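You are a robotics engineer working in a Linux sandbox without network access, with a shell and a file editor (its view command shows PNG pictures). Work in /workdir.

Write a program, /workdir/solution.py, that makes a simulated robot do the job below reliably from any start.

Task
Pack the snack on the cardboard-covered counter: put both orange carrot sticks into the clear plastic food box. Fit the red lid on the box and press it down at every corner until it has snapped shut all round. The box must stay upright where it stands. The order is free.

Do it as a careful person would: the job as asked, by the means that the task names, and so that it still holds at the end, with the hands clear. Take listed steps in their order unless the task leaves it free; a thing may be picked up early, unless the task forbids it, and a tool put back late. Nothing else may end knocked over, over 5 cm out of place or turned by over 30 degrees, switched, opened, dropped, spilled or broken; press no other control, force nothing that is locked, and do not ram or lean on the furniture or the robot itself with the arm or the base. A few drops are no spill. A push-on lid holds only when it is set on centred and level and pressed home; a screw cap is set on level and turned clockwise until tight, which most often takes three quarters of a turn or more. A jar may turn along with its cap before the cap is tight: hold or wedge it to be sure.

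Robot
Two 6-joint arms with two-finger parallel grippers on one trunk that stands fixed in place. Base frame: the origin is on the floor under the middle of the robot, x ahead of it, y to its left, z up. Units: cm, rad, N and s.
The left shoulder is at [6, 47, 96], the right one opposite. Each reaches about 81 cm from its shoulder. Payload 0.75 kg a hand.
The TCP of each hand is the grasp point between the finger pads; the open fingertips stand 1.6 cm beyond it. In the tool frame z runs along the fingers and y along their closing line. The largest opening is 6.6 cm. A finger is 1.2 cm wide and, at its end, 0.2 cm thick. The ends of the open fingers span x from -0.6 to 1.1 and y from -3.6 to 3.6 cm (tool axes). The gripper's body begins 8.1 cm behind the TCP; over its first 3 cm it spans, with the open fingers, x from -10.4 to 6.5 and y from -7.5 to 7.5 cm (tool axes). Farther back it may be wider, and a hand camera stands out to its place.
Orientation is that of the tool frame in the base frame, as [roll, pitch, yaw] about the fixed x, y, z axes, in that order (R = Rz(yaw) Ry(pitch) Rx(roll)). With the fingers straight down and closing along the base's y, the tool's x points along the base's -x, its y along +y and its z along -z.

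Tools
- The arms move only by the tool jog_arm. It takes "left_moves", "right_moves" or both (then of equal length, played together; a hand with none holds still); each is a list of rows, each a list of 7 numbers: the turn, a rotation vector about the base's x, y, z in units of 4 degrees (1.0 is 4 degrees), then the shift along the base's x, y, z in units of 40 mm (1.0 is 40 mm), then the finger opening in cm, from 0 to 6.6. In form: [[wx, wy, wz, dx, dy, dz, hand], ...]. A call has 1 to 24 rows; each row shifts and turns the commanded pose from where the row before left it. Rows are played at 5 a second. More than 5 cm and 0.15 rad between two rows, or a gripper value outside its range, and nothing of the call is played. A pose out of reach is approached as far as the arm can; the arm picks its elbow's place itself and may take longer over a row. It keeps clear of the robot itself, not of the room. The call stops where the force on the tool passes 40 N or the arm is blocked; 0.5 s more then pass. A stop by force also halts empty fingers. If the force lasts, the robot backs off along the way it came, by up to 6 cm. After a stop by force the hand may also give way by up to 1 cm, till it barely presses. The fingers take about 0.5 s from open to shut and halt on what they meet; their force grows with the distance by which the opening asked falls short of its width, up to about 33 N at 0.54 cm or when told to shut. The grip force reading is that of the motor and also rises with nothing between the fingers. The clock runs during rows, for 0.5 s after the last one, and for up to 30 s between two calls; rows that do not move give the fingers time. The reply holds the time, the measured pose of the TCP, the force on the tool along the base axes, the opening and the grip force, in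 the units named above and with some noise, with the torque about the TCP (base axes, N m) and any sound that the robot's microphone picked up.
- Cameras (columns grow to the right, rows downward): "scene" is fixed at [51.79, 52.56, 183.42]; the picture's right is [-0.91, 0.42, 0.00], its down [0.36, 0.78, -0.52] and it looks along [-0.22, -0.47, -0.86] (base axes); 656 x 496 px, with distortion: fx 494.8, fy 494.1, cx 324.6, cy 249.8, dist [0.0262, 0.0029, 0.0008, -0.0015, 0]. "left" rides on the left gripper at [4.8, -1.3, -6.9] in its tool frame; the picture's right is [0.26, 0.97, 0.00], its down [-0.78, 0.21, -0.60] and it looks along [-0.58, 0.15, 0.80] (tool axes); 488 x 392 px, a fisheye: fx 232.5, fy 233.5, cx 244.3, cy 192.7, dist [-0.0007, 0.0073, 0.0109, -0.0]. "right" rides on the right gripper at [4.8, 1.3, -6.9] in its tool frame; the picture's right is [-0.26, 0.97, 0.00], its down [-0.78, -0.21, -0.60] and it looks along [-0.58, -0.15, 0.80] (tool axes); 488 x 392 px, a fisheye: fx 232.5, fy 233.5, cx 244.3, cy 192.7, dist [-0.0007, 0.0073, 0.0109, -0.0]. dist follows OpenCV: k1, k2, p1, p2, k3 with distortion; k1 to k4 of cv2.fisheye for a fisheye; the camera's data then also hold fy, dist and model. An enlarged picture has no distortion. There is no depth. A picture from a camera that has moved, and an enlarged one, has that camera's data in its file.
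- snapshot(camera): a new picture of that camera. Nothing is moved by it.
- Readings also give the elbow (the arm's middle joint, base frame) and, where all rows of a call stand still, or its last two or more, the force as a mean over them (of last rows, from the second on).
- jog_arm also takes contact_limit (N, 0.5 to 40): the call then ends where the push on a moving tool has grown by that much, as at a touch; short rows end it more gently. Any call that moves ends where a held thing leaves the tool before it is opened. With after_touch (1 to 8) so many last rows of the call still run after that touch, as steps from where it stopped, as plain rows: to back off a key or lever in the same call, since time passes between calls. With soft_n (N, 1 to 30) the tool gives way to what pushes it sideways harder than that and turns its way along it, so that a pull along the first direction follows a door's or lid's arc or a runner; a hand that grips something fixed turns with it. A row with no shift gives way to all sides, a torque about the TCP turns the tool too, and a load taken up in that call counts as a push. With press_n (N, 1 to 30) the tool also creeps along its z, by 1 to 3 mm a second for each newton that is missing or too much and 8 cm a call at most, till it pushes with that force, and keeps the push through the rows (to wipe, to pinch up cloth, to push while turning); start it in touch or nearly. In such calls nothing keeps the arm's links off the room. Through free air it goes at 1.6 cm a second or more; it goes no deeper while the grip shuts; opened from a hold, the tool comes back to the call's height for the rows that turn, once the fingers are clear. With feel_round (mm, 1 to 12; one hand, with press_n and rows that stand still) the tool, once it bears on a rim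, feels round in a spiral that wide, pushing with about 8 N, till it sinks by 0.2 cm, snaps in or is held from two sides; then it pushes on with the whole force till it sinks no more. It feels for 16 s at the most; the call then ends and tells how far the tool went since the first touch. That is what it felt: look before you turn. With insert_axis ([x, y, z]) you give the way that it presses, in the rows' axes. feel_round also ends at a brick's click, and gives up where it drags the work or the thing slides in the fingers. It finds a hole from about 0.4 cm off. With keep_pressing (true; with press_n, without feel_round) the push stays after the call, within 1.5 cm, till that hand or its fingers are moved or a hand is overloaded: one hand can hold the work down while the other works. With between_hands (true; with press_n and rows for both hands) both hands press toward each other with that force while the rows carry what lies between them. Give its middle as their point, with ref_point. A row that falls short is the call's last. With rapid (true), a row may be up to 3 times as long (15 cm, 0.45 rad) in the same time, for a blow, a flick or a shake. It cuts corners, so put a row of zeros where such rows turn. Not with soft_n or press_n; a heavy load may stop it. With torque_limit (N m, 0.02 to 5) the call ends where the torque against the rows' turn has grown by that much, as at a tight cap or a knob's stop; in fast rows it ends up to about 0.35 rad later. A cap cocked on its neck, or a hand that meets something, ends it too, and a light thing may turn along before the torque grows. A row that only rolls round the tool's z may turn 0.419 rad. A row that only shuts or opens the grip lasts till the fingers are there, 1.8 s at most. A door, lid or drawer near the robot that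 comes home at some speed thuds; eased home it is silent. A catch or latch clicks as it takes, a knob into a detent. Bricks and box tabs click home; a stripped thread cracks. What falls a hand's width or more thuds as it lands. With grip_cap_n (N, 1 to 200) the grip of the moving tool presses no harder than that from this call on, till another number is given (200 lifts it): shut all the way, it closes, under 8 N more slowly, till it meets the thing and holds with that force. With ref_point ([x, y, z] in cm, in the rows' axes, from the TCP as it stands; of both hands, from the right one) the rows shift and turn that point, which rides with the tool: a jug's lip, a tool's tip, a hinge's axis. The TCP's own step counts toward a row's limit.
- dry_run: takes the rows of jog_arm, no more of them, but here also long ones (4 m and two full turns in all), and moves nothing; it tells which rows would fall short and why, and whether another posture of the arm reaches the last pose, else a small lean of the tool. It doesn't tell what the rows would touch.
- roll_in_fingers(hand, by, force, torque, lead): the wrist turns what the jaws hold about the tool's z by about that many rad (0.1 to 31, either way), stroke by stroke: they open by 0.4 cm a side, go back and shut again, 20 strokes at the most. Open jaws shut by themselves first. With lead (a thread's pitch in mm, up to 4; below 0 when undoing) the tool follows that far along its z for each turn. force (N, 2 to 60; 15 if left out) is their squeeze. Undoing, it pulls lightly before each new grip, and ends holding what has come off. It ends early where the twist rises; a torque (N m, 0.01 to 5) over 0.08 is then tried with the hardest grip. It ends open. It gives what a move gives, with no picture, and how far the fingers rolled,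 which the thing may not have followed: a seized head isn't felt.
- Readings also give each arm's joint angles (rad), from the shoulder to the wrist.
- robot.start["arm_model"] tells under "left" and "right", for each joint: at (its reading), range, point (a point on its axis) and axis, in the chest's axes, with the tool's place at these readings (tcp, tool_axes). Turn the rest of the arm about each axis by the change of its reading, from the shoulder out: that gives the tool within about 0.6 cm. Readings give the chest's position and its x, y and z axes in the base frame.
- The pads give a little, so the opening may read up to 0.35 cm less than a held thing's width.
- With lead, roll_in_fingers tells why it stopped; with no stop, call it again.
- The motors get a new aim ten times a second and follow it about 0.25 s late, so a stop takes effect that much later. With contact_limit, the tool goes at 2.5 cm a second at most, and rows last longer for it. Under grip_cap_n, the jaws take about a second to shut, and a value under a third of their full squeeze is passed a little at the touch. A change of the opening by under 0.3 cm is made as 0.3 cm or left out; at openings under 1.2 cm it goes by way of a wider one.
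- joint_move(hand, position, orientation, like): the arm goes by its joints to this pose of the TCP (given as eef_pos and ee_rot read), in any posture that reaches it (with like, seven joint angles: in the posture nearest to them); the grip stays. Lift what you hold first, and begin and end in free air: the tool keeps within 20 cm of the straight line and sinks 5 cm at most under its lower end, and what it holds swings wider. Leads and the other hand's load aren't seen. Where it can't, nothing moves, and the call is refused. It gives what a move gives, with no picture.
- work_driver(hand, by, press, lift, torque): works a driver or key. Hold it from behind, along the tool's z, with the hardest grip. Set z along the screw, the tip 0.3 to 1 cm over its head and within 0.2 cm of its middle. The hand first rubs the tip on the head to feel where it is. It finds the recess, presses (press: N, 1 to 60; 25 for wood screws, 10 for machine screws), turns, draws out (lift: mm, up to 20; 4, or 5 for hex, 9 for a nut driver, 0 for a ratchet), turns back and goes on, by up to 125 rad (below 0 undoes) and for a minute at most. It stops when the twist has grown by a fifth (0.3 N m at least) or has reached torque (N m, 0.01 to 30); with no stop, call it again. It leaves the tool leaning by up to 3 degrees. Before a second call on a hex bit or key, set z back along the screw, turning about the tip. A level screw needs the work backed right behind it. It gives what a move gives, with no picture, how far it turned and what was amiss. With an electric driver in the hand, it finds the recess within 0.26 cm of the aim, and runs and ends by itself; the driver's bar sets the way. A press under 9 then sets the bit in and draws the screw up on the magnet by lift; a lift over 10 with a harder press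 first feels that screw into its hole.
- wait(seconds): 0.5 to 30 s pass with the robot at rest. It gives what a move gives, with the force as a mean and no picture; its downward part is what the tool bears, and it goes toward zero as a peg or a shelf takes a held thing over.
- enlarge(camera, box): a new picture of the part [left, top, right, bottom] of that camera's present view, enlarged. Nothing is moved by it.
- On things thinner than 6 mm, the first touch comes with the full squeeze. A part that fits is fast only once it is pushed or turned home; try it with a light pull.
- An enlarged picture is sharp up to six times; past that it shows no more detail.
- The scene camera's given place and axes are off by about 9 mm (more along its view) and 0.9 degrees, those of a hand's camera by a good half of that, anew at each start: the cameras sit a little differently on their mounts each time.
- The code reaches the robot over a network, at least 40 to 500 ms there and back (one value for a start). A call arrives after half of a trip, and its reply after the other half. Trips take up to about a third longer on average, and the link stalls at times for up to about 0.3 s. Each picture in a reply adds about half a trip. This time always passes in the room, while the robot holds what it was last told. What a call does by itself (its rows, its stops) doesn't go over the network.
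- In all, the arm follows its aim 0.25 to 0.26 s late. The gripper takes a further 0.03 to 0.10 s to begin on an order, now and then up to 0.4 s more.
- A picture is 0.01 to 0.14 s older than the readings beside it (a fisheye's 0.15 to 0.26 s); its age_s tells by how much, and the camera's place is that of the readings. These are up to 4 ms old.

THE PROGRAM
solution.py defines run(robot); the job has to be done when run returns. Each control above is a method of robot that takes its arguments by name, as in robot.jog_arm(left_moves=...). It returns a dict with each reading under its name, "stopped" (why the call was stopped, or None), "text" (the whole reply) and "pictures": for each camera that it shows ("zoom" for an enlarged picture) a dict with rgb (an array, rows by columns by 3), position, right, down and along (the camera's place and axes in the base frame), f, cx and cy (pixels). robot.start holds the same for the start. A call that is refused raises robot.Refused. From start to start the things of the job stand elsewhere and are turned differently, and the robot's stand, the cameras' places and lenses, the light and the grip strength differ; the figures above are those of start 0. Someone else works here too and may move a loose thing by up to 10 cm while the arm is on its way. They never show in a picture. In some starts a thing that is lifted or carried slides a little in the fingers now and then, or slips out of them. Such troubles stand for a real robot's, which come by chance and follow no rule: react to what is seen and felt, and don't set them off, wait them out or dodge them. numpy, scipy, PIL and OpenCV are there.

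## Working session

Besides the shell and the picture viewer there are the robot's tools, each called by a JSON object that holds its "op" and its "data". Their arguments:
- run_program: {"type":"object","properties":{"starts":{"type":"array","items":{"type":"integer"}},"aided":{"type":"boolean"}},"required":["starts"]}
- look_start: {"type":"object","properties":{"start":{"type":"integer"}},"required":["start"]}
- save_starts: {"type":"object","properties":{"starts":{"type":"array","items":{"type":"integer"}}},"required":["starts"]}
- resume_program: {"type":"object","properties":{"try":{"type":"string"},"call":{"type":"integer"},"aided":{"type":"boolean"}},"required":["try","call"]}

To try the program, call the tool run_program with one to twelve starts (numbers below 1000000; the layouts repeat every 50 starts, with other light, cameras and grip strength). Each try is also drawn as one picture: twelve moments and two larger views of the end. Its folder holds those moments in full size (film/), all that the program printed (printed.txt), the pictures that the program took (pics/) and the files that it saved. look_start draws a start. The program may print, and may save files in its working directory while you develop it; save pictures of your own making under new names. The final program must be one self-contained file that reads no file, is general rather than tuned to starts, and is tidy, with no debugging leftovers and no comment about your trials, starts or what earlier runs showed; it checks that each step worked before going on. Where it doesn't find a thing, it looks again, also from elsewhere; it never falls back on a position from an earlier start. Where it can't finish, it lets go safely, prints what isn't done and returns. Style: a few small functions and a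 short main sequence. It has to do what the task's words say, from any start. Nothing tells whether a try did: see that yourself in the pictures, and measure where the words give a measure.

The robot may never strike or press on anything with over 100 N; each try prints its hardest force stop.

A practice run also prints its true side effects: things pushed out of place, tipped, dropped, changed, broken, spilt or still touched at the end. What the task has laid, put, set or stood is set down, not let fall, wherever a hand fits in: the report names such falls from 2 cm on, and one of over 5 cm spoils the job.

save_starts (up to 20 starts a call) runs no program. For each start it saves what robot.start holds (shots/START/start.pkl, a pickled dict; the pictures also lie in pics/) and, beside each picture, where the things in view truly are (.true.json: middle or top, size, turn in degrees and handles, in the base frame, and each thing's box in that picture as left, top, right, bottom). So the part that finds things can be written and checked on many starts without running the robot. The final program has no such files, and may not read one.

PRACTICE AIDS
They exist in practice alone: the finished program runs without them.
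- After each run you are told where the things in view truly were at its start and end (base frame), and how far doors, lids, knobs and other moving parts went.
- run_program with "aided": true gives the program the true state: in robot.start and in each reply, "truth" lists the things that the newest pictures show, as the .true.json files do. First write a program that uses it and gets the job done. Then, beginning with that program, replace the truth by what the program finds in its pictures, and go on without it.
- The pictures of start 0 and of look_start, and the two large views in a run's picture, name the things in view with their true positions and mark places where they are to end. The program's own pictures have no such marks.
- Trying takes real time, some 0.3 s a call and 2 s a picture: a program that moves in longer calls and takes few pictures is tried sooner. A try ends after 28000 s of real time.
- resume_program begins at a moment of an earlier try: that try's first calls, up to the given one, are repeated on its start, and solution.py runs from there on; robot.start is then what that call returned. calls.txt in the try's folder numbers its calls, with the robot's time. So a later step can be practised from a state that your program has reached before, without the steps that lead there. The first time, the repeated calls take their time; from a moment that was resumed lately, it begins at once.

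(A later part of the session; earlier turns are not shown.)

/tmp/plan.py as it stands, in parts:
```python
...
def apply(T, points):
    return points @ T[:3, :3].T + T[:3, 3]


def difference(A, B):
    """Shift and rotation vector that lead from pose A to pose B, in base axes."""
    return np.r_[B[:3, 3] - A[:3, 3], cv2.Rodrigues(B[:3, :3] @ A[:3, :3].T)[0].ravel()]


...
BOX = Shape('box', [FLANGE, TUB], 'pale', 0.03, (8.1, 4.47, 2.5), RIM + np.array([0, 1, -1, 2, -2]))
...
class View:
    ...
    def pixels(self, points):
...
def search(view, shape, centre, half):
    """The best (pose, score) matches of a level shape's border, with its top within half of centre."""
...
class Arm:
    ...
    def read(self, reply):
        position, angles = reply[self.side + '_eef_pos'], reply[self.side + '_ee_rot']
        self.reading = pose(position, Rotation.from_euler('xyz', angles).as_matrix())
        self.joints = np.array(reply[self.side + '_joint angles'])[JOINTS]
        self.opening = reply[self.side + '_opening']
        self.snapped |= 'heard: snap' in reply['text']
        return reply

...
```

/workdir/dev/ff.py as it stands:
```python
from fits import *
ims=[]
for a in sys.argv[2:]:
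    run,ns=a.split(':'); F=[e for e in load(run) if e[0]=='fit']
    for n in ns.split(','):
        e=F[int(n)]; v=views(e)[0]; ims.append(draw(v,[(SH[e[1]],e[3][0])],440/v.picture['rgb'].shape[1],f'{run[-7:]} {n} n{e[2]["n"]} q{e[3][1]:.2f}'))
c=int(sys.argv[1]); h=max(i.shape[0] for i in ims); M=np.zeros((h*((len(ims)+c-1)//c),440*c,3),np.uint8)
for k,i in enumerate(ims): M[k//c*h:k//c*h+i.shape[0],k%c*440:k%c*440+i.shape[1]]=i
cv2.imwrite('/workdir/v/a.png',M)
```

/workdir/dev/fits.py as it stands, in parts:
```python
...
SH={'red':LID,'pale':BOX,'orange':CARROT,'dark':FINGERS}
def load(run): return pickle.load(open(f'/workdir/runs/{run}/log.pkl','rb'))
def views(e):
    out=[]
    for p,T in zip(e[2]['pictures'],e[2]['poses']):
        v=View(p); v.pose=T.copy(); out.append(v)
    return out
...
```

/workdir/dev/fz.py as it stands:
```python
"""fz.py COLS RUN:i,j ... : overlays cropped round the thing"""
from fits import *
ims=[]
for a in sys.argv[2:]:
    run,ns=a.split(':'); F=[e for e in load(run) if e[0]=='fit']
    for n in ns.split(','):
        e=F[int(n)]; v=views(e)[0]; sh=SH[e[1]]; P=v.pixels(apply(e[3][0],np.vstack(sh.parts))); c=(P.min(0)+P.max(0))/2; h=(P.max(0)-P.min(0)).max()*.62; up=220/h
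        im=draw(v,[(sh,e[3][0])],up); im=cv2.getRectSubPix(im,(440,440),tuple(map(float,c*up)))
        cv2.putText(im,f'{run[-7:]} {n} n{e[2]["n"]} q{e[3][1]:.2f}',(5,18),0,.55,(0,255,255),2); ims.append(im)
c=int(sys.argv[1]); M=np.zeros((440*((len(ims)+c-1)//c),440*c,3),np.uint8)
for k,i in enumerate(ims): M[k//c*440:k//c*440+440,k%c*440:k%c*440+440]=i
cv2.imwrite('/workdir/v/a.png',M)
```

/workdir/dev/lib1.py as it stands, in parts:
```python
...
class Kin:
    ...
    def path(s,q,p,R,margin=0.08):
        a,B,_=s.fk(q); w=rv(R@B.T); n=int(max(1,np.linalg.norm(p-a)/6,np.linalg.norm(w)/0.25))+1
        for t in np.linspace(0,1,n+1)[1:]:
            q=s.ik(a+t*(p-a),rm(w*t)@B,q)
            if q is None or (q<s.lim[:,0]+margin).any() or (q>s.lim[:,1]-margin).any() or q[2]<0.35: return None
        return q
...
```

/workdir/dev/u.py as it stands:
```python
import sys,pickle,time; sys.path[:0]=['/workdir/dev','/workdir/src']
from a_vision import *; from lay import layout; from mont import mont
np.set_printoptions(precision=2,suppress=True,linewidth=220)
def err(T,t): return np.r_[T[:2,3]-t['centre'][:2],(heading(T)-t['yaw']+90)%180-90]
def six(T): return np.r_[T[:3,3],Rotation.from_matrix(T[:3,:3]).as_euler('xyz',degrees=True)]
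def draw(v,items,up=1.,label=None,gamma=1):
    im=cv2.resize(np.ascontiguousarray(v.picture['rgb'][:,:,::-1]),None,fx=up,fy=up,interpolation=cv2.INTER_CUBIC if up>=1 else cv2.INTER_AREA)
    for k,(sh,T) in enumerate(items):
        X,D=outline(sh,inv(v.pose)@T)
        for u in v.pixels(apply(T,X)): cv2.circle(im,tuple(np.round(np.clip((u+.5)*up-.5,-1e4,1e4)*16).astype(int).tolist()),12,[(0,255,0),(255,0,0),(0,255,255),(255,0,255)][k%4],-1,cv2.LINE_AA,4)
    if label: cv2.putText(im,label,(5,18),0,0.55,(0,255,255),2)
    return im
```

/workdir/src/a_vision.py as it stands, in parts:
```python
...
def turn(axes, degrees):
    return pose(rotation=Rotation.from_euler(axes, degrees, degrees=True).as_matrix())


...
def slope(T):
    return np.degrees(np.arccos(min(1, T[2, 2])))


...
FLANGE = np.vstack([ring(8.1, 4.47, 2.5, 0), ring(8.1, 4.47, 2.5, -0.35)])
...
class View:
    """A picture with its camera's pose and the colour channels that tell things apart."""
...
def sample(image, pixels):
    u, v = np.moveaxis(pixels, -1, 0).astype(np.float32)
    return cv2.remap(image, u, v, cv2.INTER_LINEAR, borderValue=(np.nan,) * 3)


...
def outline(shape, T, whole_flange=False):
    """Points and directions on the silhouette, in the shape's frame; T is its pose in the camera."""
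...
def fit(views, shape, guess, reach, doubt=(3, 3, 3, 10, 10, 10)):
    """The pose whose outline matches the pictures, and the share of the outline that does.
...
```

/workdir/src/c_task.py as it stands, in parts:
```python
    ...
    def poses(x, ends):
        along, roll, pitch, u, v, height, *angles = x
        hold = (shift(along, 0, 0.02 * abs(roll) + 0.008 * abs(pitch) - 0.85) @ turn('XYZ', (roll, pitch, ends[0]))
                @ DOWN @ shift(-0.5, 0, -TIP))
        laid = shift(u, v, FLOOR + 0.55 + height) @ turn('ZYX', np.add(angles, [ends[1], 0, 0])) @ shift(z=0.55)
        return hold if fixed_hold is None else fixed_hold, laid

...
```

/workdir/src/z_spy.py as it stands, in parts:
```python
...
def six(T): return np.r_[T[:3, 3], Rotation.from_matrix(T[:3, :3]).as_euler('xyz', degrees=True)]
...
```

```bash
cd /workdir; sed -n '1,28p' runs/021_start0/out.txt | sed 's/  */ /g' | cut -c1-150; cd dev; python3 fits.py 021_start9 | awk '$3>=18 && $3<=40' | grep pale | sed 's/  */ /g' | uniq -f1 | tail -22
```

```text
find box [ 46.87 10.54 98.23 0. 0. 167.83] left 3 4.5
 sight box [45.4 11.1 97.2] q 1.01 s 0.65
 sight box [ 44. 23.7 103.6] q 0.37 s 0.15
 found [ 46.64 11.22 97.6 0. 0. 168.43] [(46.7, 11.0, 94.5, -11.0, 0)] skew [ 0.29 -4.84 -0.06]
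find lid [ 40.59 -19.59 92.13 0. 0. 89.81] right 8 33.6
 sight box [47.8 10.8 95.4] q 0.86 s 0.56
 sight box [ 52.5 10.6 104.4] q 0.48 s 0.20
 sight box [ 50.7 20.2 101.9] q 0.41 s 0.19
 sight box [55.1 19.8 98. ] q 0.15 s 0.11
 sight lid [ 40.4 -18.3 93.8] q 0.91 s 1.22
 found [ 40.53 -17.67 93.87 0. 0. 91.57] [(41.0, -17.0, 93.3, -90.0, 0)] skew [3.94 3.9 0.27]
 lid plan 0 -2 180 [180, 180] True
 sight box [46.8 9.3 98.5] q 0.61 s 0.78
 sight box [45.9 4.5 94.8] q 0.44 s 0.47
 close lid [ 36.81 -15.11 95.43 8.13 -4.08 -87.08] 0.38 [(41.0, -17.0, 93.3, -90.0, 0)]
 close lid [ 35.81 -14.83 95.37 11.05 0.75 -88.17] 0.49 [(41.0, -17.0, 93.3, -90.0, 0)]
 close lid [ 35.38 -14.57 94.93 12.02 1.39 -88.07] 0.49 [(41.0, -17.0, 93.3, -90.0, 0)]
 gripped 0.0 [(41.0, -17.0, 93.3, -90.0, 0)]
 held lid [ 1.07 2.28 -0.87 10.59 -19.04 -29.38] 0.44 0.0 [(41.0, -17.0, 93.3, -90.0, 0)]
! the lid is not held properly 38 86.2
find lid [ 40.59 -19.66 92.04 0. 0. 89.81] right 43 99.9
 sight box [47.1 11.7 95.7] q 0.91 s 0.57
 sight box [ 53.6 16. 100.7] q 0.55 s 0.37
 sight box [ 50.8 21.1 101.5] q 0.46 s 0.29
 sight box [ 53.8 11.3 102.8] q 0.46 s 0.14
 sight box [58.3 20.9 96.6] q 0.19 s 0.10
 sight lid [ 40.4 -18.3 93.8] q 0.92 s 1.23
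 found [ 40.53 -17.65 93.89 0. 0. 91.54] [(41.0, -17.0, 93.3, -90.0, 0)] skew [4.02 3.75 0.29]
56 pale 20 [38.47 1.93 98.44 -3.37 -3.1 24.99] 0.56 1.2
57 pale 20 [38.47 1.93 98.44 -3.35 -3.1 25. ] 0.56 1.2
58 pale 20 [ 42.33 1.79 96.18 0.21 -5.27 121.85] 0.26 1.2
59 pale 20 [ 43.77 -0.52 93.99 0.95 -2.18 121.11] 0.24 1.2
64 pale 26 [37.39 2.88 97.63 1.39 -0.2 20.45] 0.91 1.2
65 pale 26 [37.39 2.88 97.63 1.39 -0.19 20.45] 0.91 1.2
67 pale 26 [37.39 2.88 97.63 1.38 -0.18 20.46] 0.91 1.2
68 pale 26 [37.39 2.88 97.63 1.4 -0.2 20.45] 0.91 1.2
70 pale 26 [36.3 2.39 98.1 -1.95 -4.16 19.49] 0.72 1.2
71 pale 26 [36.3 2.39 98.1 -1.95 -4.17 19.49] 0.72 1.2
72 pale 26 [37.39 2.88 97.63 1.4 -0.2 20.45] 0.91 1.2
78 pale 32 [ 41.7 2.82 97.18 -2.07 -6.6 122.4 ] 0.28 1.2
79 pale 32 [ 41.18 3.69 97.2 -0.85 -2.26 122.87] 0.19 1.2
80 pale 32 [38.4 2.01 98.53 -3.27 -2.74 24.77] 0.58 1.2
81 pale 32 [38.85 1.35 98.2 -0.45 0.09 18.48] 0.72 1.2
82 pale 32 [ 41.72 2.77 97.13 -2.28 -6.44 122.29] 0.28 1.2
83 pale 32 [ 42.6 1.4 96.61 -0.58 -9.92 120.82] 0.19 1.2
84 pale 32 [38.4 2.02 98.54 -3.27 -2.81 24.86] 0.59 1.2
85 pale 32 [38.4 2.02 98.55 -3.24 -2.82 24.88] 0.58 1.2
86 pale 32 [ 42.7 1.22 96.41 -0.74 -9.48 121.23] 0.22 1.2
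87 pale 32 [ 42.71 1.22 96.37 -0.22 -9.3 121.21] 0.19 1.2
88 pale 35 [37.56 2.23 97.48 0.29 -0.65 23.34] 0.66 0.6
```

```bash
cd /workdir/dev; python3 fits.py 021_start0 | awk '$3>=8 && $3<=30' | sed 's/  */ /g' | uniq -f1 | grep -v " 0\.[1-4][0-9] 1.2" | head -24;  python3 fits.py 021_start16 | awk '$3>=10 && $3<=48' | grep pale | sed 's/  */ /g' | uniq -f1 | grep -v " 0\.[1-3][0-9] 1.2" | tail -16; python3 fits.py 021_start8 | grep "0.6$" | grep pale
```

```text
22 red 8 [ 40.58 -19.66 92.03 -0.27 3.51 89.83] 0.87 1.2
23 red 8 [ 40.58 -19.66 92.04 -0.27 3.51 89.83] 0.87 1.2
24 red 8 [ 40.59 -19.59 92.13 -0.25 3.39 89.81] 0.87 1.2
25 red 8 [ 40.59 -19.59 92.14 -0.25 3.38 89.8 ] 0.87 1.2
26 pale 11 [ 47.74 10.97 95.6 4.16 5.11 169.17] 0.71 1.2
27 pale 11 [ 47.74 10.97 95.58 -3.97 -5.07 -10.77] 0.71 1.2
30 pale 11 [ 47.74 10.97 95.58 3.97 5.11 169.17] 0.71 1.2
31 pale 11 [ 47.66 11.07 96.15 11.75 5.11 169.28] 0.67 1.2
34 pale 11 [ 47.79 10.85 95.41 0.77 4.64 169.36] 0.86 1.2
35 pale 11 [ 47.74 10.97 95.58 3.97 5.12 169.16] 0.71 1.2
36 red 14 [ 40.4 -18.29 93.81 0.57 2.3 91.57] 0.91 1.2
37 red 14 [ 40.4 -18.29 93.81 0.54 2.29 91.57] 0.92 1.2
38 red 14 [ 40.35 -18.31 93.76 -1.13 2.18 91.56] 0.89 1.2
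39 red 14 [ 40.35 -18.31 93.76 -1.09 2.22 91.54] 0.89 1.2
40 pale 17 [ 46.77 9.32 98.51 -2.09 4.09 170.34] 0.61 1.2
41 pale 17 [ 46.77 9.32 98.5 -2.02 4.1 170.36] 0.61 1.2
42 pale 17 [ 46.77 9.32 98.51 -2.09 4.09 170.35] 0.61 1.2
43 pale 17 [ 46.77 9.32 98.51 -2.02 4.12 170.41] 0.61 1.2
44 pale 17 [ 46.77 9.32 98.5 -2.02 4.11 170.37] 0.61 1.2
45 pale 17 [ 47.89 9.07 97.89 6.13 1.12 166.92] 0.74 1.2
46 pale 17 [ 46.77 9.32 98.51 -2.11 4.08 170.34] 0.61 1.2
49 pale 17 [ 47.58 7.12 97.4 -2.9 4.58 171.7 ] 0.54 1.2
50 pale 20 [ 45.99 9.24 98.91 -0.4 0.68 -10.59] 0.67 0.6
51 red 24 [ 36.81 -15.11 95.43 8.13 -4.08 -87.08] 0.38 1.5
48 pale 20 [33.44 -7.68 97.07 1.01 1.68 12.19] 0.99 1.2
49 pale 20 [33.44 -7.68 97.07 1.01 1.68 12.18] 0.99 1.2
50 pale 20 [33.44 -7.68 97.07 0.95 1.71 12.19] 0.99 1.2
51 pale 20 [33.44 -7.68 97.07 0.93 1.72 12.2 ] 0.99 1.2
52 pale 20 [33.44 -7.68 97.06 1.04 1.67 12.18] 0.99 1.2
53 pale 20 [33.44 -7.68 97.06 1.04 1.66 12.18] 0.99 1.2
58 pale 26 [33.73 -6.89 95.81 15.66 -1.93 8.04] 0.60 1.2
59 pale 26 [33.77 -6.88 95.8 15.47 -1.56 7.72] 0.59 1.2
60 pale 26 [33.76 -6.88 95.8 15.46 -1.71 7.88] 0.59 1.2
62 pale 26 [33.74 -6.89 95.8 15.66 -1.92 8.01] 0.60 1.2
63 pale 26 [ 33.77 -6.88 95.81 -15.54 1.46 -172.37] 0.59 1.2
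64 pale 26 [33.75 -6.88 95.8 15.52 -1.81 7.96] 0.58 1.2
66 pale 26 [33.75 -6.89 95.79 15.48 -1.77 7.91] 0.58 1.2
67 pale 26 [34.37 -7.09 94.25 0.83 -3.05 8.54] 0.71 1.2
68 pale 29 [33.43 -7.39 94.69 0.49 0.01 8.55] 0.72 0.6
74 pale 47 [-0.01 -0.01 0. 0.03 -0.01 -0.04] 0.74 0.6
50 pale 20 [37.09  1.84 97.22 -0.18  0.15 42.57] 0.98 0.6
56 pale 41 [-0.02 -0.   -0.    0.02 -0.   -0.09] 0.98 0.6
103 pale 115 [37.46  2.14 95.51  0.57  0.59 42.17] 0.87 0.6
109 pale 136 [ 0.01  0.06  0.    0.01 -0.02 -0.82] 0.75 0.6
```

```bash
cd /workdir/dev; python3 fz.py 3 021_start0:34,45,50 021_start9:88 021_start16:68 021_start8:103; cp ../v/a.png ../v/b.png; python3 ff.py 3 021_start0:34,37,51
```

```text
(no output)
```

View /workdir/v/b.png

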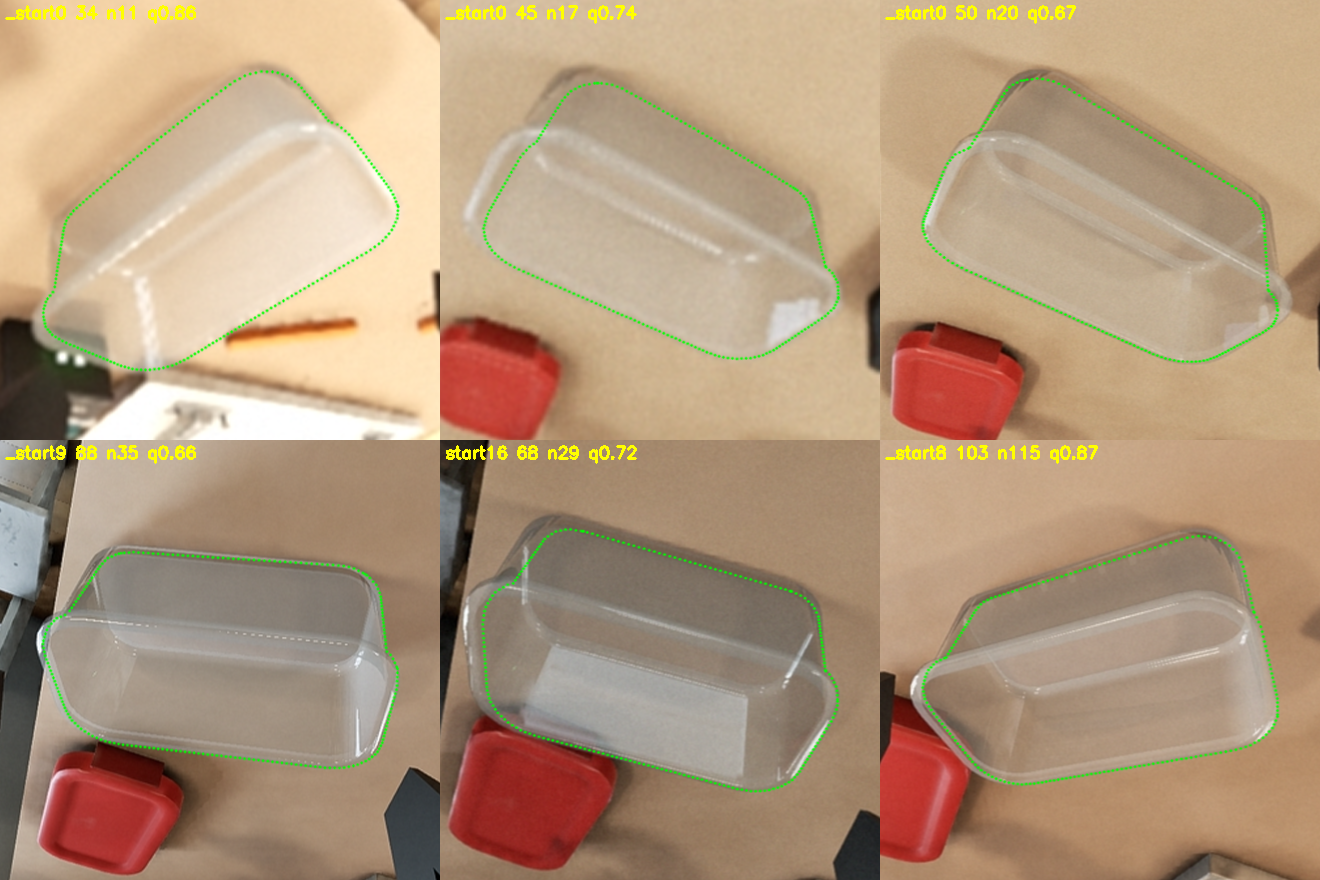

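View /workdir/v/a.png

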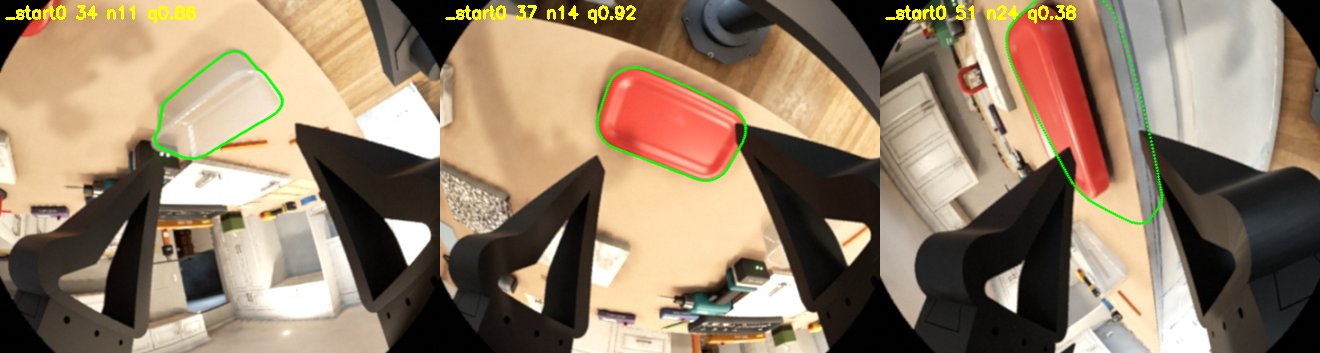

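```bash
cd /workdir/dev; cat > fc.py <<'E'
"""fc.py COLS RUN:i,j ... : the pale channel cropped round the thing"""
from fits import *
ims=[]
for a in sys.argv[2:]:
    run,ns=a.split(':'); F=[e for e in load(run) if e[0]=='fit']
    for n in ns.split(','):
        e=F[int(n)]; v=views(e)[0]; sh=SH[e[1]]; P=v.pixels(apply(e[3][0],np.vstack(sh.parts))); c=(P.min(0)+P.max(0))/2; h=(P.max(0)-P.min(0)).max()*.62; up=220/h
        ch=cv2.getRectSubPix(cv2.resize(np.nan_to_num(v.colour['pale']),None,fx=up,fy=up),(440,440),tuple(map(float,c*up))); m=np.percentile(ch[ch>0],25)
        im=cv2.applyColorMap(np.uint8(np.clip((ch-m+.08)/.45,0,1)*255),cv2.COLORMAP_TURBO)
        cv2.putText(im,f'{run[-7:]} {n} m{m:.2f}',(5,18),0,.55,(255,255,255),2); ims.append(im)
c=int(sys.argv[1]); M=np.zeros((440*((len(ims)+c-1)//c),440*c,3),np.uint8)
for k,i in enumerate(ims): M[k//c*440:k//c*440+440,k%c*440:k%c*440+440]=i
cv2.imwrite('/workdir/v/a.png',M)
E
python3 fc.py 3 021_start0:34,45,50 021_start9:88 021_start16:68 021_start8:103
```

```text
(no output)
```

View /workdir/v/a.png

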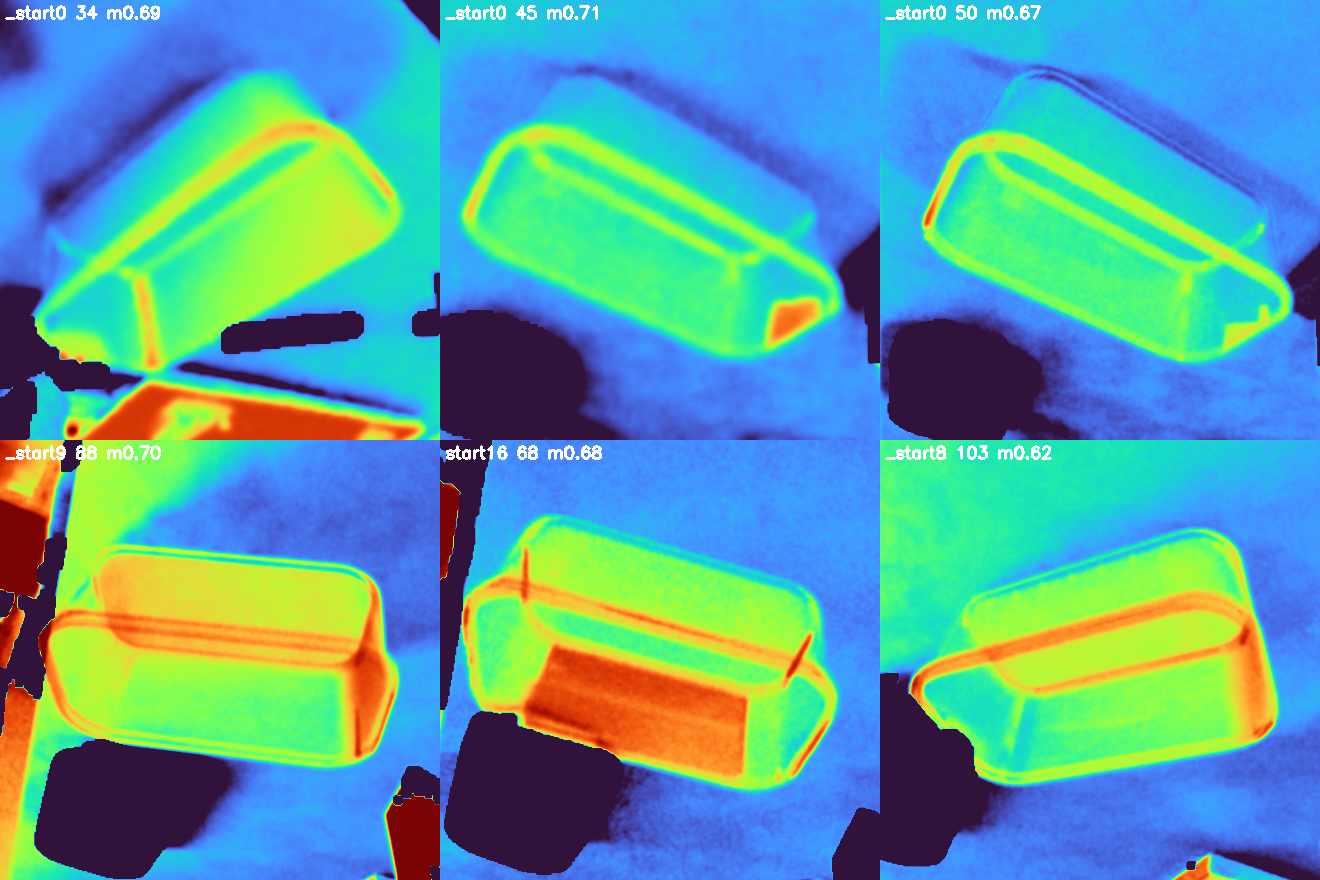

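```bash
cd /workdir/dev; cat > t36.py <<'E'
# collect box pictures with template guesses
from fits import *
import glob,os
from multiprocessing import Pool
def job(run):
    out=[]; seen=set(); poses=[]
    try: L=load(run)
    except Exception: return out
    for e in L:
        if e[0]!='fit' or e[1]!='pale': continue
        p=e[2]['pictures'][0]; zoom=p.get('model')!='fisheye' and e[2]['reach']==0.6 and e[2]['doubt'][0]==3
        loc=p.get('model')=='fisheye' and e[2]['reach']==1.2 and e[2]['doubt'][0]==2
        if not(zoom or loc) or e[2]['n'] in seen: continue
        seen.add(e[2]['n'])
        tr=[t for t in (e[2].get('truth') or []) if t['name']=='food box']
        if not tr or tr[0]['tilt']>5: continue
        t=tr[0]; v=views(e)[0]
        if any(z==zoom and norm(difference(P,v.pose)*[1,1,1,20,20,20])<2.5 for z,P in poses): continue
        poses.append((zoom,v.pose))
        mid=np.array(t['centre'][:2])+np.random.uniform(-1,1,2)
        G=[(g,s) for top in BOX.tops for g,s in search(v,BOX,np.r_[mid,top],(13,13)) if s>.2]
        out.append(dict(run=run,n=e[2]['n'],t=t,pic=p,pose=v.pose,G=G,zoom=zoom,guess=e[2]['guess']))
    return out
if __name__=='__main__':
    runs=sorted(os.path.basename(r) for r in glob.glob('/workdir/runs/01[89]*')+glob.glob('/workdir/runs/02*'))
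    with Pool(2) as P: R=sum(P.map(job,runs,1),[])
    pickle.dump(R,open('/workdir/dev/boxes.pkl','wb')); print(len(R),sum(r['zoom'] for r in R))
E
export OMP_NUM_THREADS=1; time python3 t36.py
```

```text
132 25
real	5m6.796s
user	9m53.793s
sys	0m1.495s
```

```bash
cd /workdir/dev; cat > t37.py <<'E'
from fits import *
import a_vision as V
from multiprocessing import Pool
R=pickle.load(open('/workdir/dev/boxes.pkl','rb'))
def view(r): v=View(r['pic']); v.pose=r['pose'].copy(); return v
old_edges=V.edges
RIMS=BOX._replace(parts=[FLANGE])
def make(contrast,tub,power=.15,floor=.25,ridge=0):
    def edges(view, shape, T, reach):
        points, ways = outline(BOX if tub else RIMS, inv(view.pose) @ T, True)
        at = view.pixels(apply(T, points))
        tangent = view.pixels(apply(T, points + 0.01 * ways)) - at
        tangent /= norm(tangent, axis=1, keepdims=True) + 1e-12
        normal = tangent[:, ::-1] * [1, -1]
        scale = view.scale(T[:3, 3])
        span = int(max(2, reach * scale))
        offsets = np.arange(-span - 3, span + 4)
        def across(image,d=0):
            return np.mean([sample(image, (at + a * tangent)[:, None] + (offsets[:, None]+d) * normal[:, None]) for a in (-1.5, 0, 1.5)], 0)
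        colour = across(view.colour[shape.colour])
        drop = np.nan_to_num(colour[:, 1:-5] - colour[:, 5:-1]) / contrast
        if ridge:
            rise = np.nan_to_num(colour - across(view.colour[shape.colour],-.5*scale))[:,1:-5]/contrast
            drop = np.minimum(drop,1)*(1-ridge+ridge*np.clip(rise*2,0,1))
        steep = np.nan_to_num(colour[:, 1:-3] - colour[:, 3:-1])
        a, b, c = steep[:, :-2], steep[:, 1:-1], steep[:, 2:]
        weight = np.minimum(drop, 1) * ((drop > floor) & (b >= a) & (b > c) & (b > 0))
        merit = weight * np.abs(b) ** power * np.exp(-0.5 * (offsets[3:-3] / span) ** 2)
        best = np.arange(len(at)), merit.argmax(1)
        offset = (offsets[3:-3] + 0.5 * (a - c) / np.minimum(a - 2 * b + c, -1e-9))[best] * (weight[best] > 0)
        return points, at + normal * offset[:, None], normal / scale, weight[best], ~np.isnan(colour).any(1)
    return edges
judge=make(.09,False,floor=.1)
def strong(v,T):
    P,at,n,w,iv=judge(v,BOX,T,.12); r=((v.pixels(apply(T,P))-at)*n).sum(1)
    return np.mean(w*(np.abs(r)<.1))/max(iv.mean(),.4)
VAR={'old':(old_edges,1.2),'f06':(make(.06,False),1.2),'f09':(make(.09,False,floor=.15),1.2),'f09r':(make(.09,False,floor=.15,ridge=.5),1.2),'f09s':(make(.09,False,floor=.15),.7),'t09':(make(.09,True,floor=.15),1.2)}
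def job(a):
    name,i=a; r=R[i]; v=view(r); V.edges,reach=VAR[name]; out=[]
    for g,s in r['G']:
        if s>.6*max(s for g,s in r['G']):
            T,q=fit([v],BOX,g,reach,(2,2,2,6,6,6)); out.append((T,q,s,strong(v,T)))
    return out
if __name__=='__main__':
    with Pool(2) as P:
        for name in sys.argv[1:]:
            t=time.time(); pickle.dump(P.map(job,[(name,i) for i in range(len(R))],4),open(f'/tmp/v_{name}.pkl','wb')); print(name,time.time()-t)
E
cat > t38.py <<'E'
from t37 import *
import glob
A={f[7:-4]:pickle.load(open(f,'rb')) for f in sorted(glob.glob('/tmp/v_*.pkl'))}
def gap(v,T,U):
    if T[:2,0]@U[:2,0]<0: U=U@turn('z',180)
    return np.abs(apply(T,FLANGE)-apply(U,FLANGE)).max()
best=[max([c for a in A.values() for c in a[i] if slope(c[0])<14],key=lambda c:c[3],default=None) for i in range(len(R))]
if __name__=='__main__':
  print('best strong',np.percentile([b[3] for b in best if b],[0,5,10,25,50,90]))
  for name,a in A.items():
    g=np.array([gap(0,max(c,key=lambda c:(c[1]*c[2] if name=='old' else c[3])/(1+(slope(c[0])/12)**2))[0],b[0]) if c and b else 9 for c,b in zip(a,best)])
    allg=np.array([gap(0,x[0],b[0]) for c,b in zip(a,best) for x in c if b])
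    print(name,'pick: >.3',(g>.3).sum(),'>.6',(g>.6).sum(),'>1',(g>1).sum(),' single conv %.2f'%(allg<.5).mean(),np.nonzero(g>.6)[0])
E
export OMP_NUM_THREADS=1; python3 t37.py old f06 f09 f09r; python3 t38.py
```

```text
old 36.721020221710205
f06 35.0246856212616
f09 29.20203948020935
f09r 34.54810452461243
best strong [0.77 0.86 0.87 0.91 0.97 1.08]
f06 pick: >.3 22 >.6 16 >1 13  single conv 0.62 [  8  12  29  30  35  36  61  63  73  74  76  82  83  87  92 111]
f09 pick: >.3 22 >.6 16 >1 14  single conv 0.63 [  8  12  29  30  35  36  47  61  63  73  74  76  83  87  92 111]
f09r pick: >.3 23 >.6 17 >1 14  single conv 0.67 [  2   3   8  29  30  36  61  63  70  74  83  86  87  92  98 127 128]
old pick: >.3 38 >.6 25 >1 17  single conv 0.67 [  0   2   3  12  18  29  30  36  49  56  63  69  74  81  83  87  91  92 102 104 105 106 107 115 130]
```

```bash
cd /workdir/dev; cat > t39.py <<'E'
from t38 import *
name=sys.argv[1]; ims=[]
for i,(c,b) in enumerate(zip(A[name],best)):
    p=max(c,key=lambda c:c[3]/(1+(slope(c[0])/12)**2))
    if gap(0,p[0],b[0])>.6:
        r=R[i]; print(i,r['run'],r['n'],'Z'*r['zoom'],'best',six(b[0])[2:5].round(1),'%.2f'%b[3],err(b[0],r['t']).round(1),'pick',six(p[0])[2:5].round(1),'%.2f'%p[3],err(p[0],r['t']).round(1),len(c))
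        v=view(r); P=v.pixels(apply(b[0],np.vstack(BOX.parts))); cc=(P.min(0)+P.max(0))/2; h=(P.max(0)-P.min(0)).max()*.6; up=165/h
        im=cv2.getRectSubPix(draw(v,[(RIMS,b[0]),(RIMS,p[0])],up),(330,330),tuple(map(float,cc*up))); cv2.putText(im,str(i),(5,18),0,.55,(0,255,255),2); ims.append(im)
ims=ims[:16]; M=np.zeros((330*((len(ims)+3)//4),1320,3),np.uint8)
for k,i in enumerate(ims): M[k//4*330:k//4*330+330,k%4*330:k%4*330+330]=i
cv2.imwrite('/workdir/v/a.png',M)
E
python3 t39.py f09
```

```text
8 018_start2 36  best [97.6 -3.8  1.4] 1.04 [ 0.2 -0.5  0.9] pick [98.1 -0.   1.8] 1.03 [ 0.  -0.1  1. ] 10
12 018_start2 203  best [96.5 10.3 -1.2] 1.03 [-2.2  0.4 -3.4] pick [97.3  3.6  3.2] 0.81 [-3.2  0.4 -4.8] 9
29 019_start1 37  best [100.1   5.9  -3.3] 0.86 [-0.9  0.6  2. ] pick [98.7 -3.3 -0.9] 0.83 [-0.1  0.2  0.8] 10
30 019_start1 192  best [100.9  10.5  -6.4] 0.85 [-1.6  0.7  2.8] pick [98.9 -1.6 -1.5] 0.84 [-0.4  0.2  0.1] 10
35 019_start13 6  best [97.3 -0.4  0.4] 0.88 [ 0.2 -0.4  0.1] pick [97.7 -6.  -3.1] 0.82 [-0.  -1.   2.3] 10
36 019_start13 13  best [100.1  -4.7  -4.2] 0.98 [  9.3  -8.8 -63.3] pick [97.2  1.5 -1.9] 0.95 [0.1 0.5 1.6] 8
47 019_start2 90  best [97.2  1.4  0.2] 0.90 [-0.6  0.3  1.8] pick [97.6 -4.6  2.7] 0.79 [-1.2  0.4 -0.3] 8
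61 019_start22 92  best [96.7  0.3 -0.8] 0.97 [-0.1  0.4 -1.6] pick [97.1  1.4  2.5] 0.94 [-0.2  0.5 -3.4] 10
63 019_start8 32  best [96.3  0.7 -3.4] 0.84 [-0.1 -0.1 -1.3] pick [97.3 -0.6 -0.9] 0.82 [-0.2  0.1 -1.7] 10
73 020_start13 6  best [97.3 -0.2  0.3] 0.88 [ 0.2 -0.4  0.1] pick [97.8 -5.6 -3.3] 0.81 [-0.  -1.   2.5] 10
74 020_start13 13  best [100.1  -4.9  -4.1] 0.97 [  9.4  -8.9 -63.3] pick [97.2  1.4 -2. ] 0.94 [0.1 0.5 1.6] 9
76 020_start13 162  best [97.1 -1.4  0.4] 1.09 [ 0.4 -0.8  0.5] pick [96.6 -6.7 -5.1] 0.80 [ 1.4 -1.   2. ] 10
83 020_start22 122  best [96.  -2.8  0.5] 1.04 [ 0.1 -0.2 -1.8] pick [96.9  0.4  0.7] 1.04 [-0.3  0.4 -1.6] 10
87 020_start26 37  best [98.9  3.9 -1.9] 0.98 [0.4 2.1 2.9] pick [97.7 -0.3 -0.7] 0.97 [1.1 1.1 1.8] 10
92 020_start8 77  best [98.3  4.3  0.4] 1.01 [-0.8 -0.1 -1.9] pick [97.1 -0.6  0.9] 1.01 [-0.3 -0.4 -2.3] 9
111 021_start13 6  best [97.3 -0.4  0.3] 0.87 [ 0.2 -0.4  0.1] pick [97.8 -5.7 -3.2] 0.83 [-0.  -1.   2.4] 10
```

View /workdir/v/a.png

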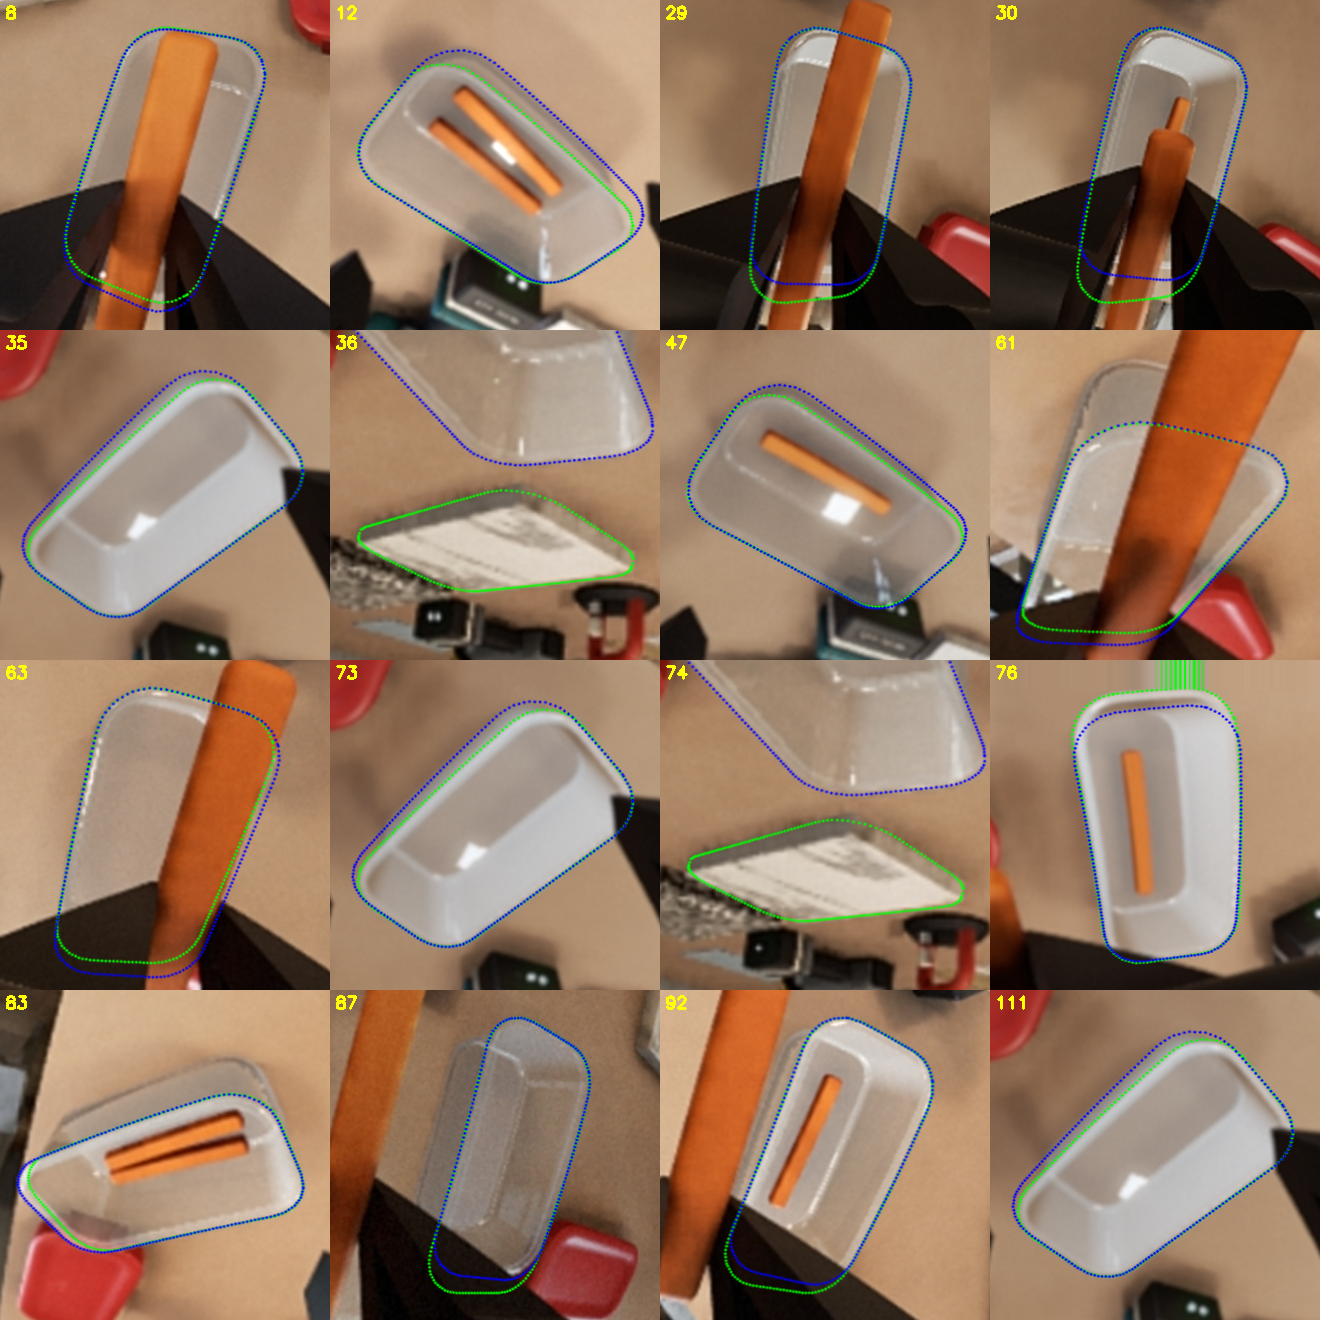

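```bash
cd /workdir/dev; python3 - <<'E'
s=open('t37.py').read()
s=s.replace("points, ways = outline(BOX if tub else RIMS, inv(view.pose) @ T, True)","points, ways = outline(BOX if tub and (tub!=3 or reach<.25) else RIMS, inv(view.pose) @ T, tub!=2 or reach<.25)")
s=s.replace("VAR={","VAR={'u09':(make(.09,2,floor=.1),1.2),'g09':(make(.09,3,floor=.1),1.2),'u06':(make(.06,2,floor=.15),1.2),'g06':(make(.06,3,floor=.15),1.2),'t06':(make(.06,1,floor=.15),1.2),")
open('t37.py','w').write(s)
E
export OMP_NUM_THREADS=1; python3 t37.py t09 u09 g09 u06 g06 t06
cat > t40.py <<'E'
from t37 import *
import glob
A={f[7:-4]:pickle.load(open(f,'rb')) for f in sorted(glob.glob('/tmp/v_*.pkl'))}
J={c:make(c,1,floor=.0075/c) for c in (.03,.06,.09)}
def job(i):
    v=view(R[i]); out={}
    for name,a in A.items():
        out[name]=[]
        for T,q,s,st in a[i]:
            sc=[]
            for j in J.values():
                P,at,n,w,iv=j(v,BOX,T,.12); r=((v.pixels(apply(T,P))-at)*n).sum(1); sc.append(np.mean(w*(np.abs(r)<.1)))
            out[name].append((T,s,st,iv.mean(),*sc))
    return out
with Pool(2) as P: pickle.dump(P.map(job,range(len(R))),open('/tmp/scored.pkl','wb'))
E
python3 t40.py
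cat > t41.py <<'E'
from t37 import *
S=pickle.load(open('/tmp/scored.pkl','rb'))
def gap(T,U):
    if T[:2,0]@U[:2,0]<0: U=U@turn('z',180)
    return np.abs(apply(T,FLANGE)-apply(U,FLANGE)).max()
def rank(c,k=5,sw=.0,n=.5): return c[k]/max(c[3],.4)**n*c[1]**sw/(1+(slope(c[0])/20)**2)
best=[max([c for a in s.values() for c in a if norm(err(c[0],r['t'])[:2])<4],key=rank) for s,r in zip(S,R)]
def ev(names,show=False,**k):
    picks=[max([c for n in names for c in s[n]],key=lambda c:rank(c,**k)) for s in S]
    g=np.array([gap(p[0],b[0]) for p,b in zip(picks,best)])
    print(names,k,'>.3',(g>.3).sum(),'>.6',(g>.6).sum(),'>1',(g>1).sum(),np.nonzero(g>.6)[0],'zoom',[i for i in np.nonzero(g>.25)[0] if R[i]['zoom']])
    return picks
if __name__=='__main__':
  for n in S[0]: ev([n])
  for ns in (['u09','g09'],['u06','g06'],['u06','t06'],['old','g09'],['u09','t09']): ev(ns)
  for k in (4,5,6):
    for sw in (0,.5,1): ev(['u06','g06'],k=k,sw=sw)
E
python3 t41.py
```

```text
t09 35.908305168151855
u09 33.1285195350647
g09 32.488871574401855
u06 36.40562677383423
g06 29.594363927841187
t06 35.19864201545715
['f06'] {} >.3 31 >.6 10 >1 5 [  2  35  61  69  73  76 102 104 111 130] zoom [np.int64(131)]
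['f09'] {} >.3 31 >.6 12 >1 6 [  2  35  47  61  69  73  76  91 102 104 111 130] zoom [np.int64(131)]
['f09r'] {} >.3 31 >.6 15 >1 8 [  2   3  61  63  69  70  86  91  97  98 102 104 127 128 130] zoom [np.int64(131)]
['g06'] {} >.3 8 >.6 7 >1 6 [ 35  63  73  76 104 111 129] zoom []
['g09'] {} >.3 9 >.6 8 >1 7 [ 35  47  63  73  76 104 111 129] zoom []
['old'] {} >.3 13 >.6 13 >1 11 [ 18  29  30  49  56  63  81 102 105 106 107 115 130] zoom [np.int64(106), np.int64(107)]
['t06'] {} >.3 16 >.6 16 >1 16 [ 12  18  35  63  73  76  81  82  91  95 102 105 106 107 111 125] zoom [np.int64(106), np.int64(107)]
['t09'] {} >.3 19 >.6 18 >1 18 [ 12  22  35  47  63  73  76  81  82  91  92  95 102 105 106 107 111 125] zoom [np.int64(106), np.int64(107)]
['u06'] {} >.3 17 >.6 16 >1 13 [  0  18  29  30  49  56  63  81  82 102 105 106 107 115 125 130] zoom [np.int64(106), np.int64(107)]
['u09'] {} >.3 15 >.6 15 >1 13 [ 29  30  49  63  76  81  82  95 102 105 106 107 115 125 130] zoom [np.int64(106), np.int64(107)]
['u09', 'g09'] {} >.3 3 >.6 2 >1 2 [63 76] zoom []
['u06', 'g06'] {} >.3 3 >.6 1 >1 1 [63] zoom []
['u06', 't06'] {} >.3 10 >.6 9 >1 9 [ 18  63  81  82 102 105 106 107 125] zoom [np.int64(106), np.int64(107)]
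['old', 'g09'] {} >.3 2 >.6 1 >1 1 [63] zoom []
['u09', 't09'] {} >.3 11 >.6 10 >1 10 [ 63  76  81  82  95 102 105 106 107 125] zoom [np.int64(106), np.int64(107)]
['u06', 'g06'] {'k': 4, 'sw': 0} >.3 4 >.6 2 >1 2 [ 63 105] zoom []
['u06', 'g06'] {'k': 4, 'sw': 0.5} >.3 3 >.6 2 >1 0 [29 63] zoom []
['u06', 'g06'] {'k': 4, 'sw': 1} >.3 7 >.6 6 >1 3 [ 12  29  30  63 106 107] zoom [np.int64(106), np.int64(107)]
['u06', 'g06'] {'k': 5, 'sw': 0} >.3 3 >.6 1 >1 1 [63] zoom []
['u06', 'g06'] {'k': 5, 'sw': 0.5} >.3 4 >.6 3 >1 1 [ 29  63 106] zoom [np.int64(106)]
['u06', 'g06'] {'k': 5, 'sw': 1} >.3 7 >.6 6 >1 3 [ 12  29  30  63 106 107] zoom [np.int64(106), np.int64(107)]
['u06', 'g06'] {'k': 6, 'sw': 0} >.3 3 >.6 1 >1 1 [63] zoom []
['u06', 'g06'] {'k': 6, 'sw': 0.5} >.3 3 >.6 2 >1 0 [29 63] zoom []
['u06', 'g06'] {'k': 6, 'sw': 1} >.3 7 >.6 6 >1 3 [ 12  29  30  63 106 107] zoom [np.int64(106), np.int64(107)]
```

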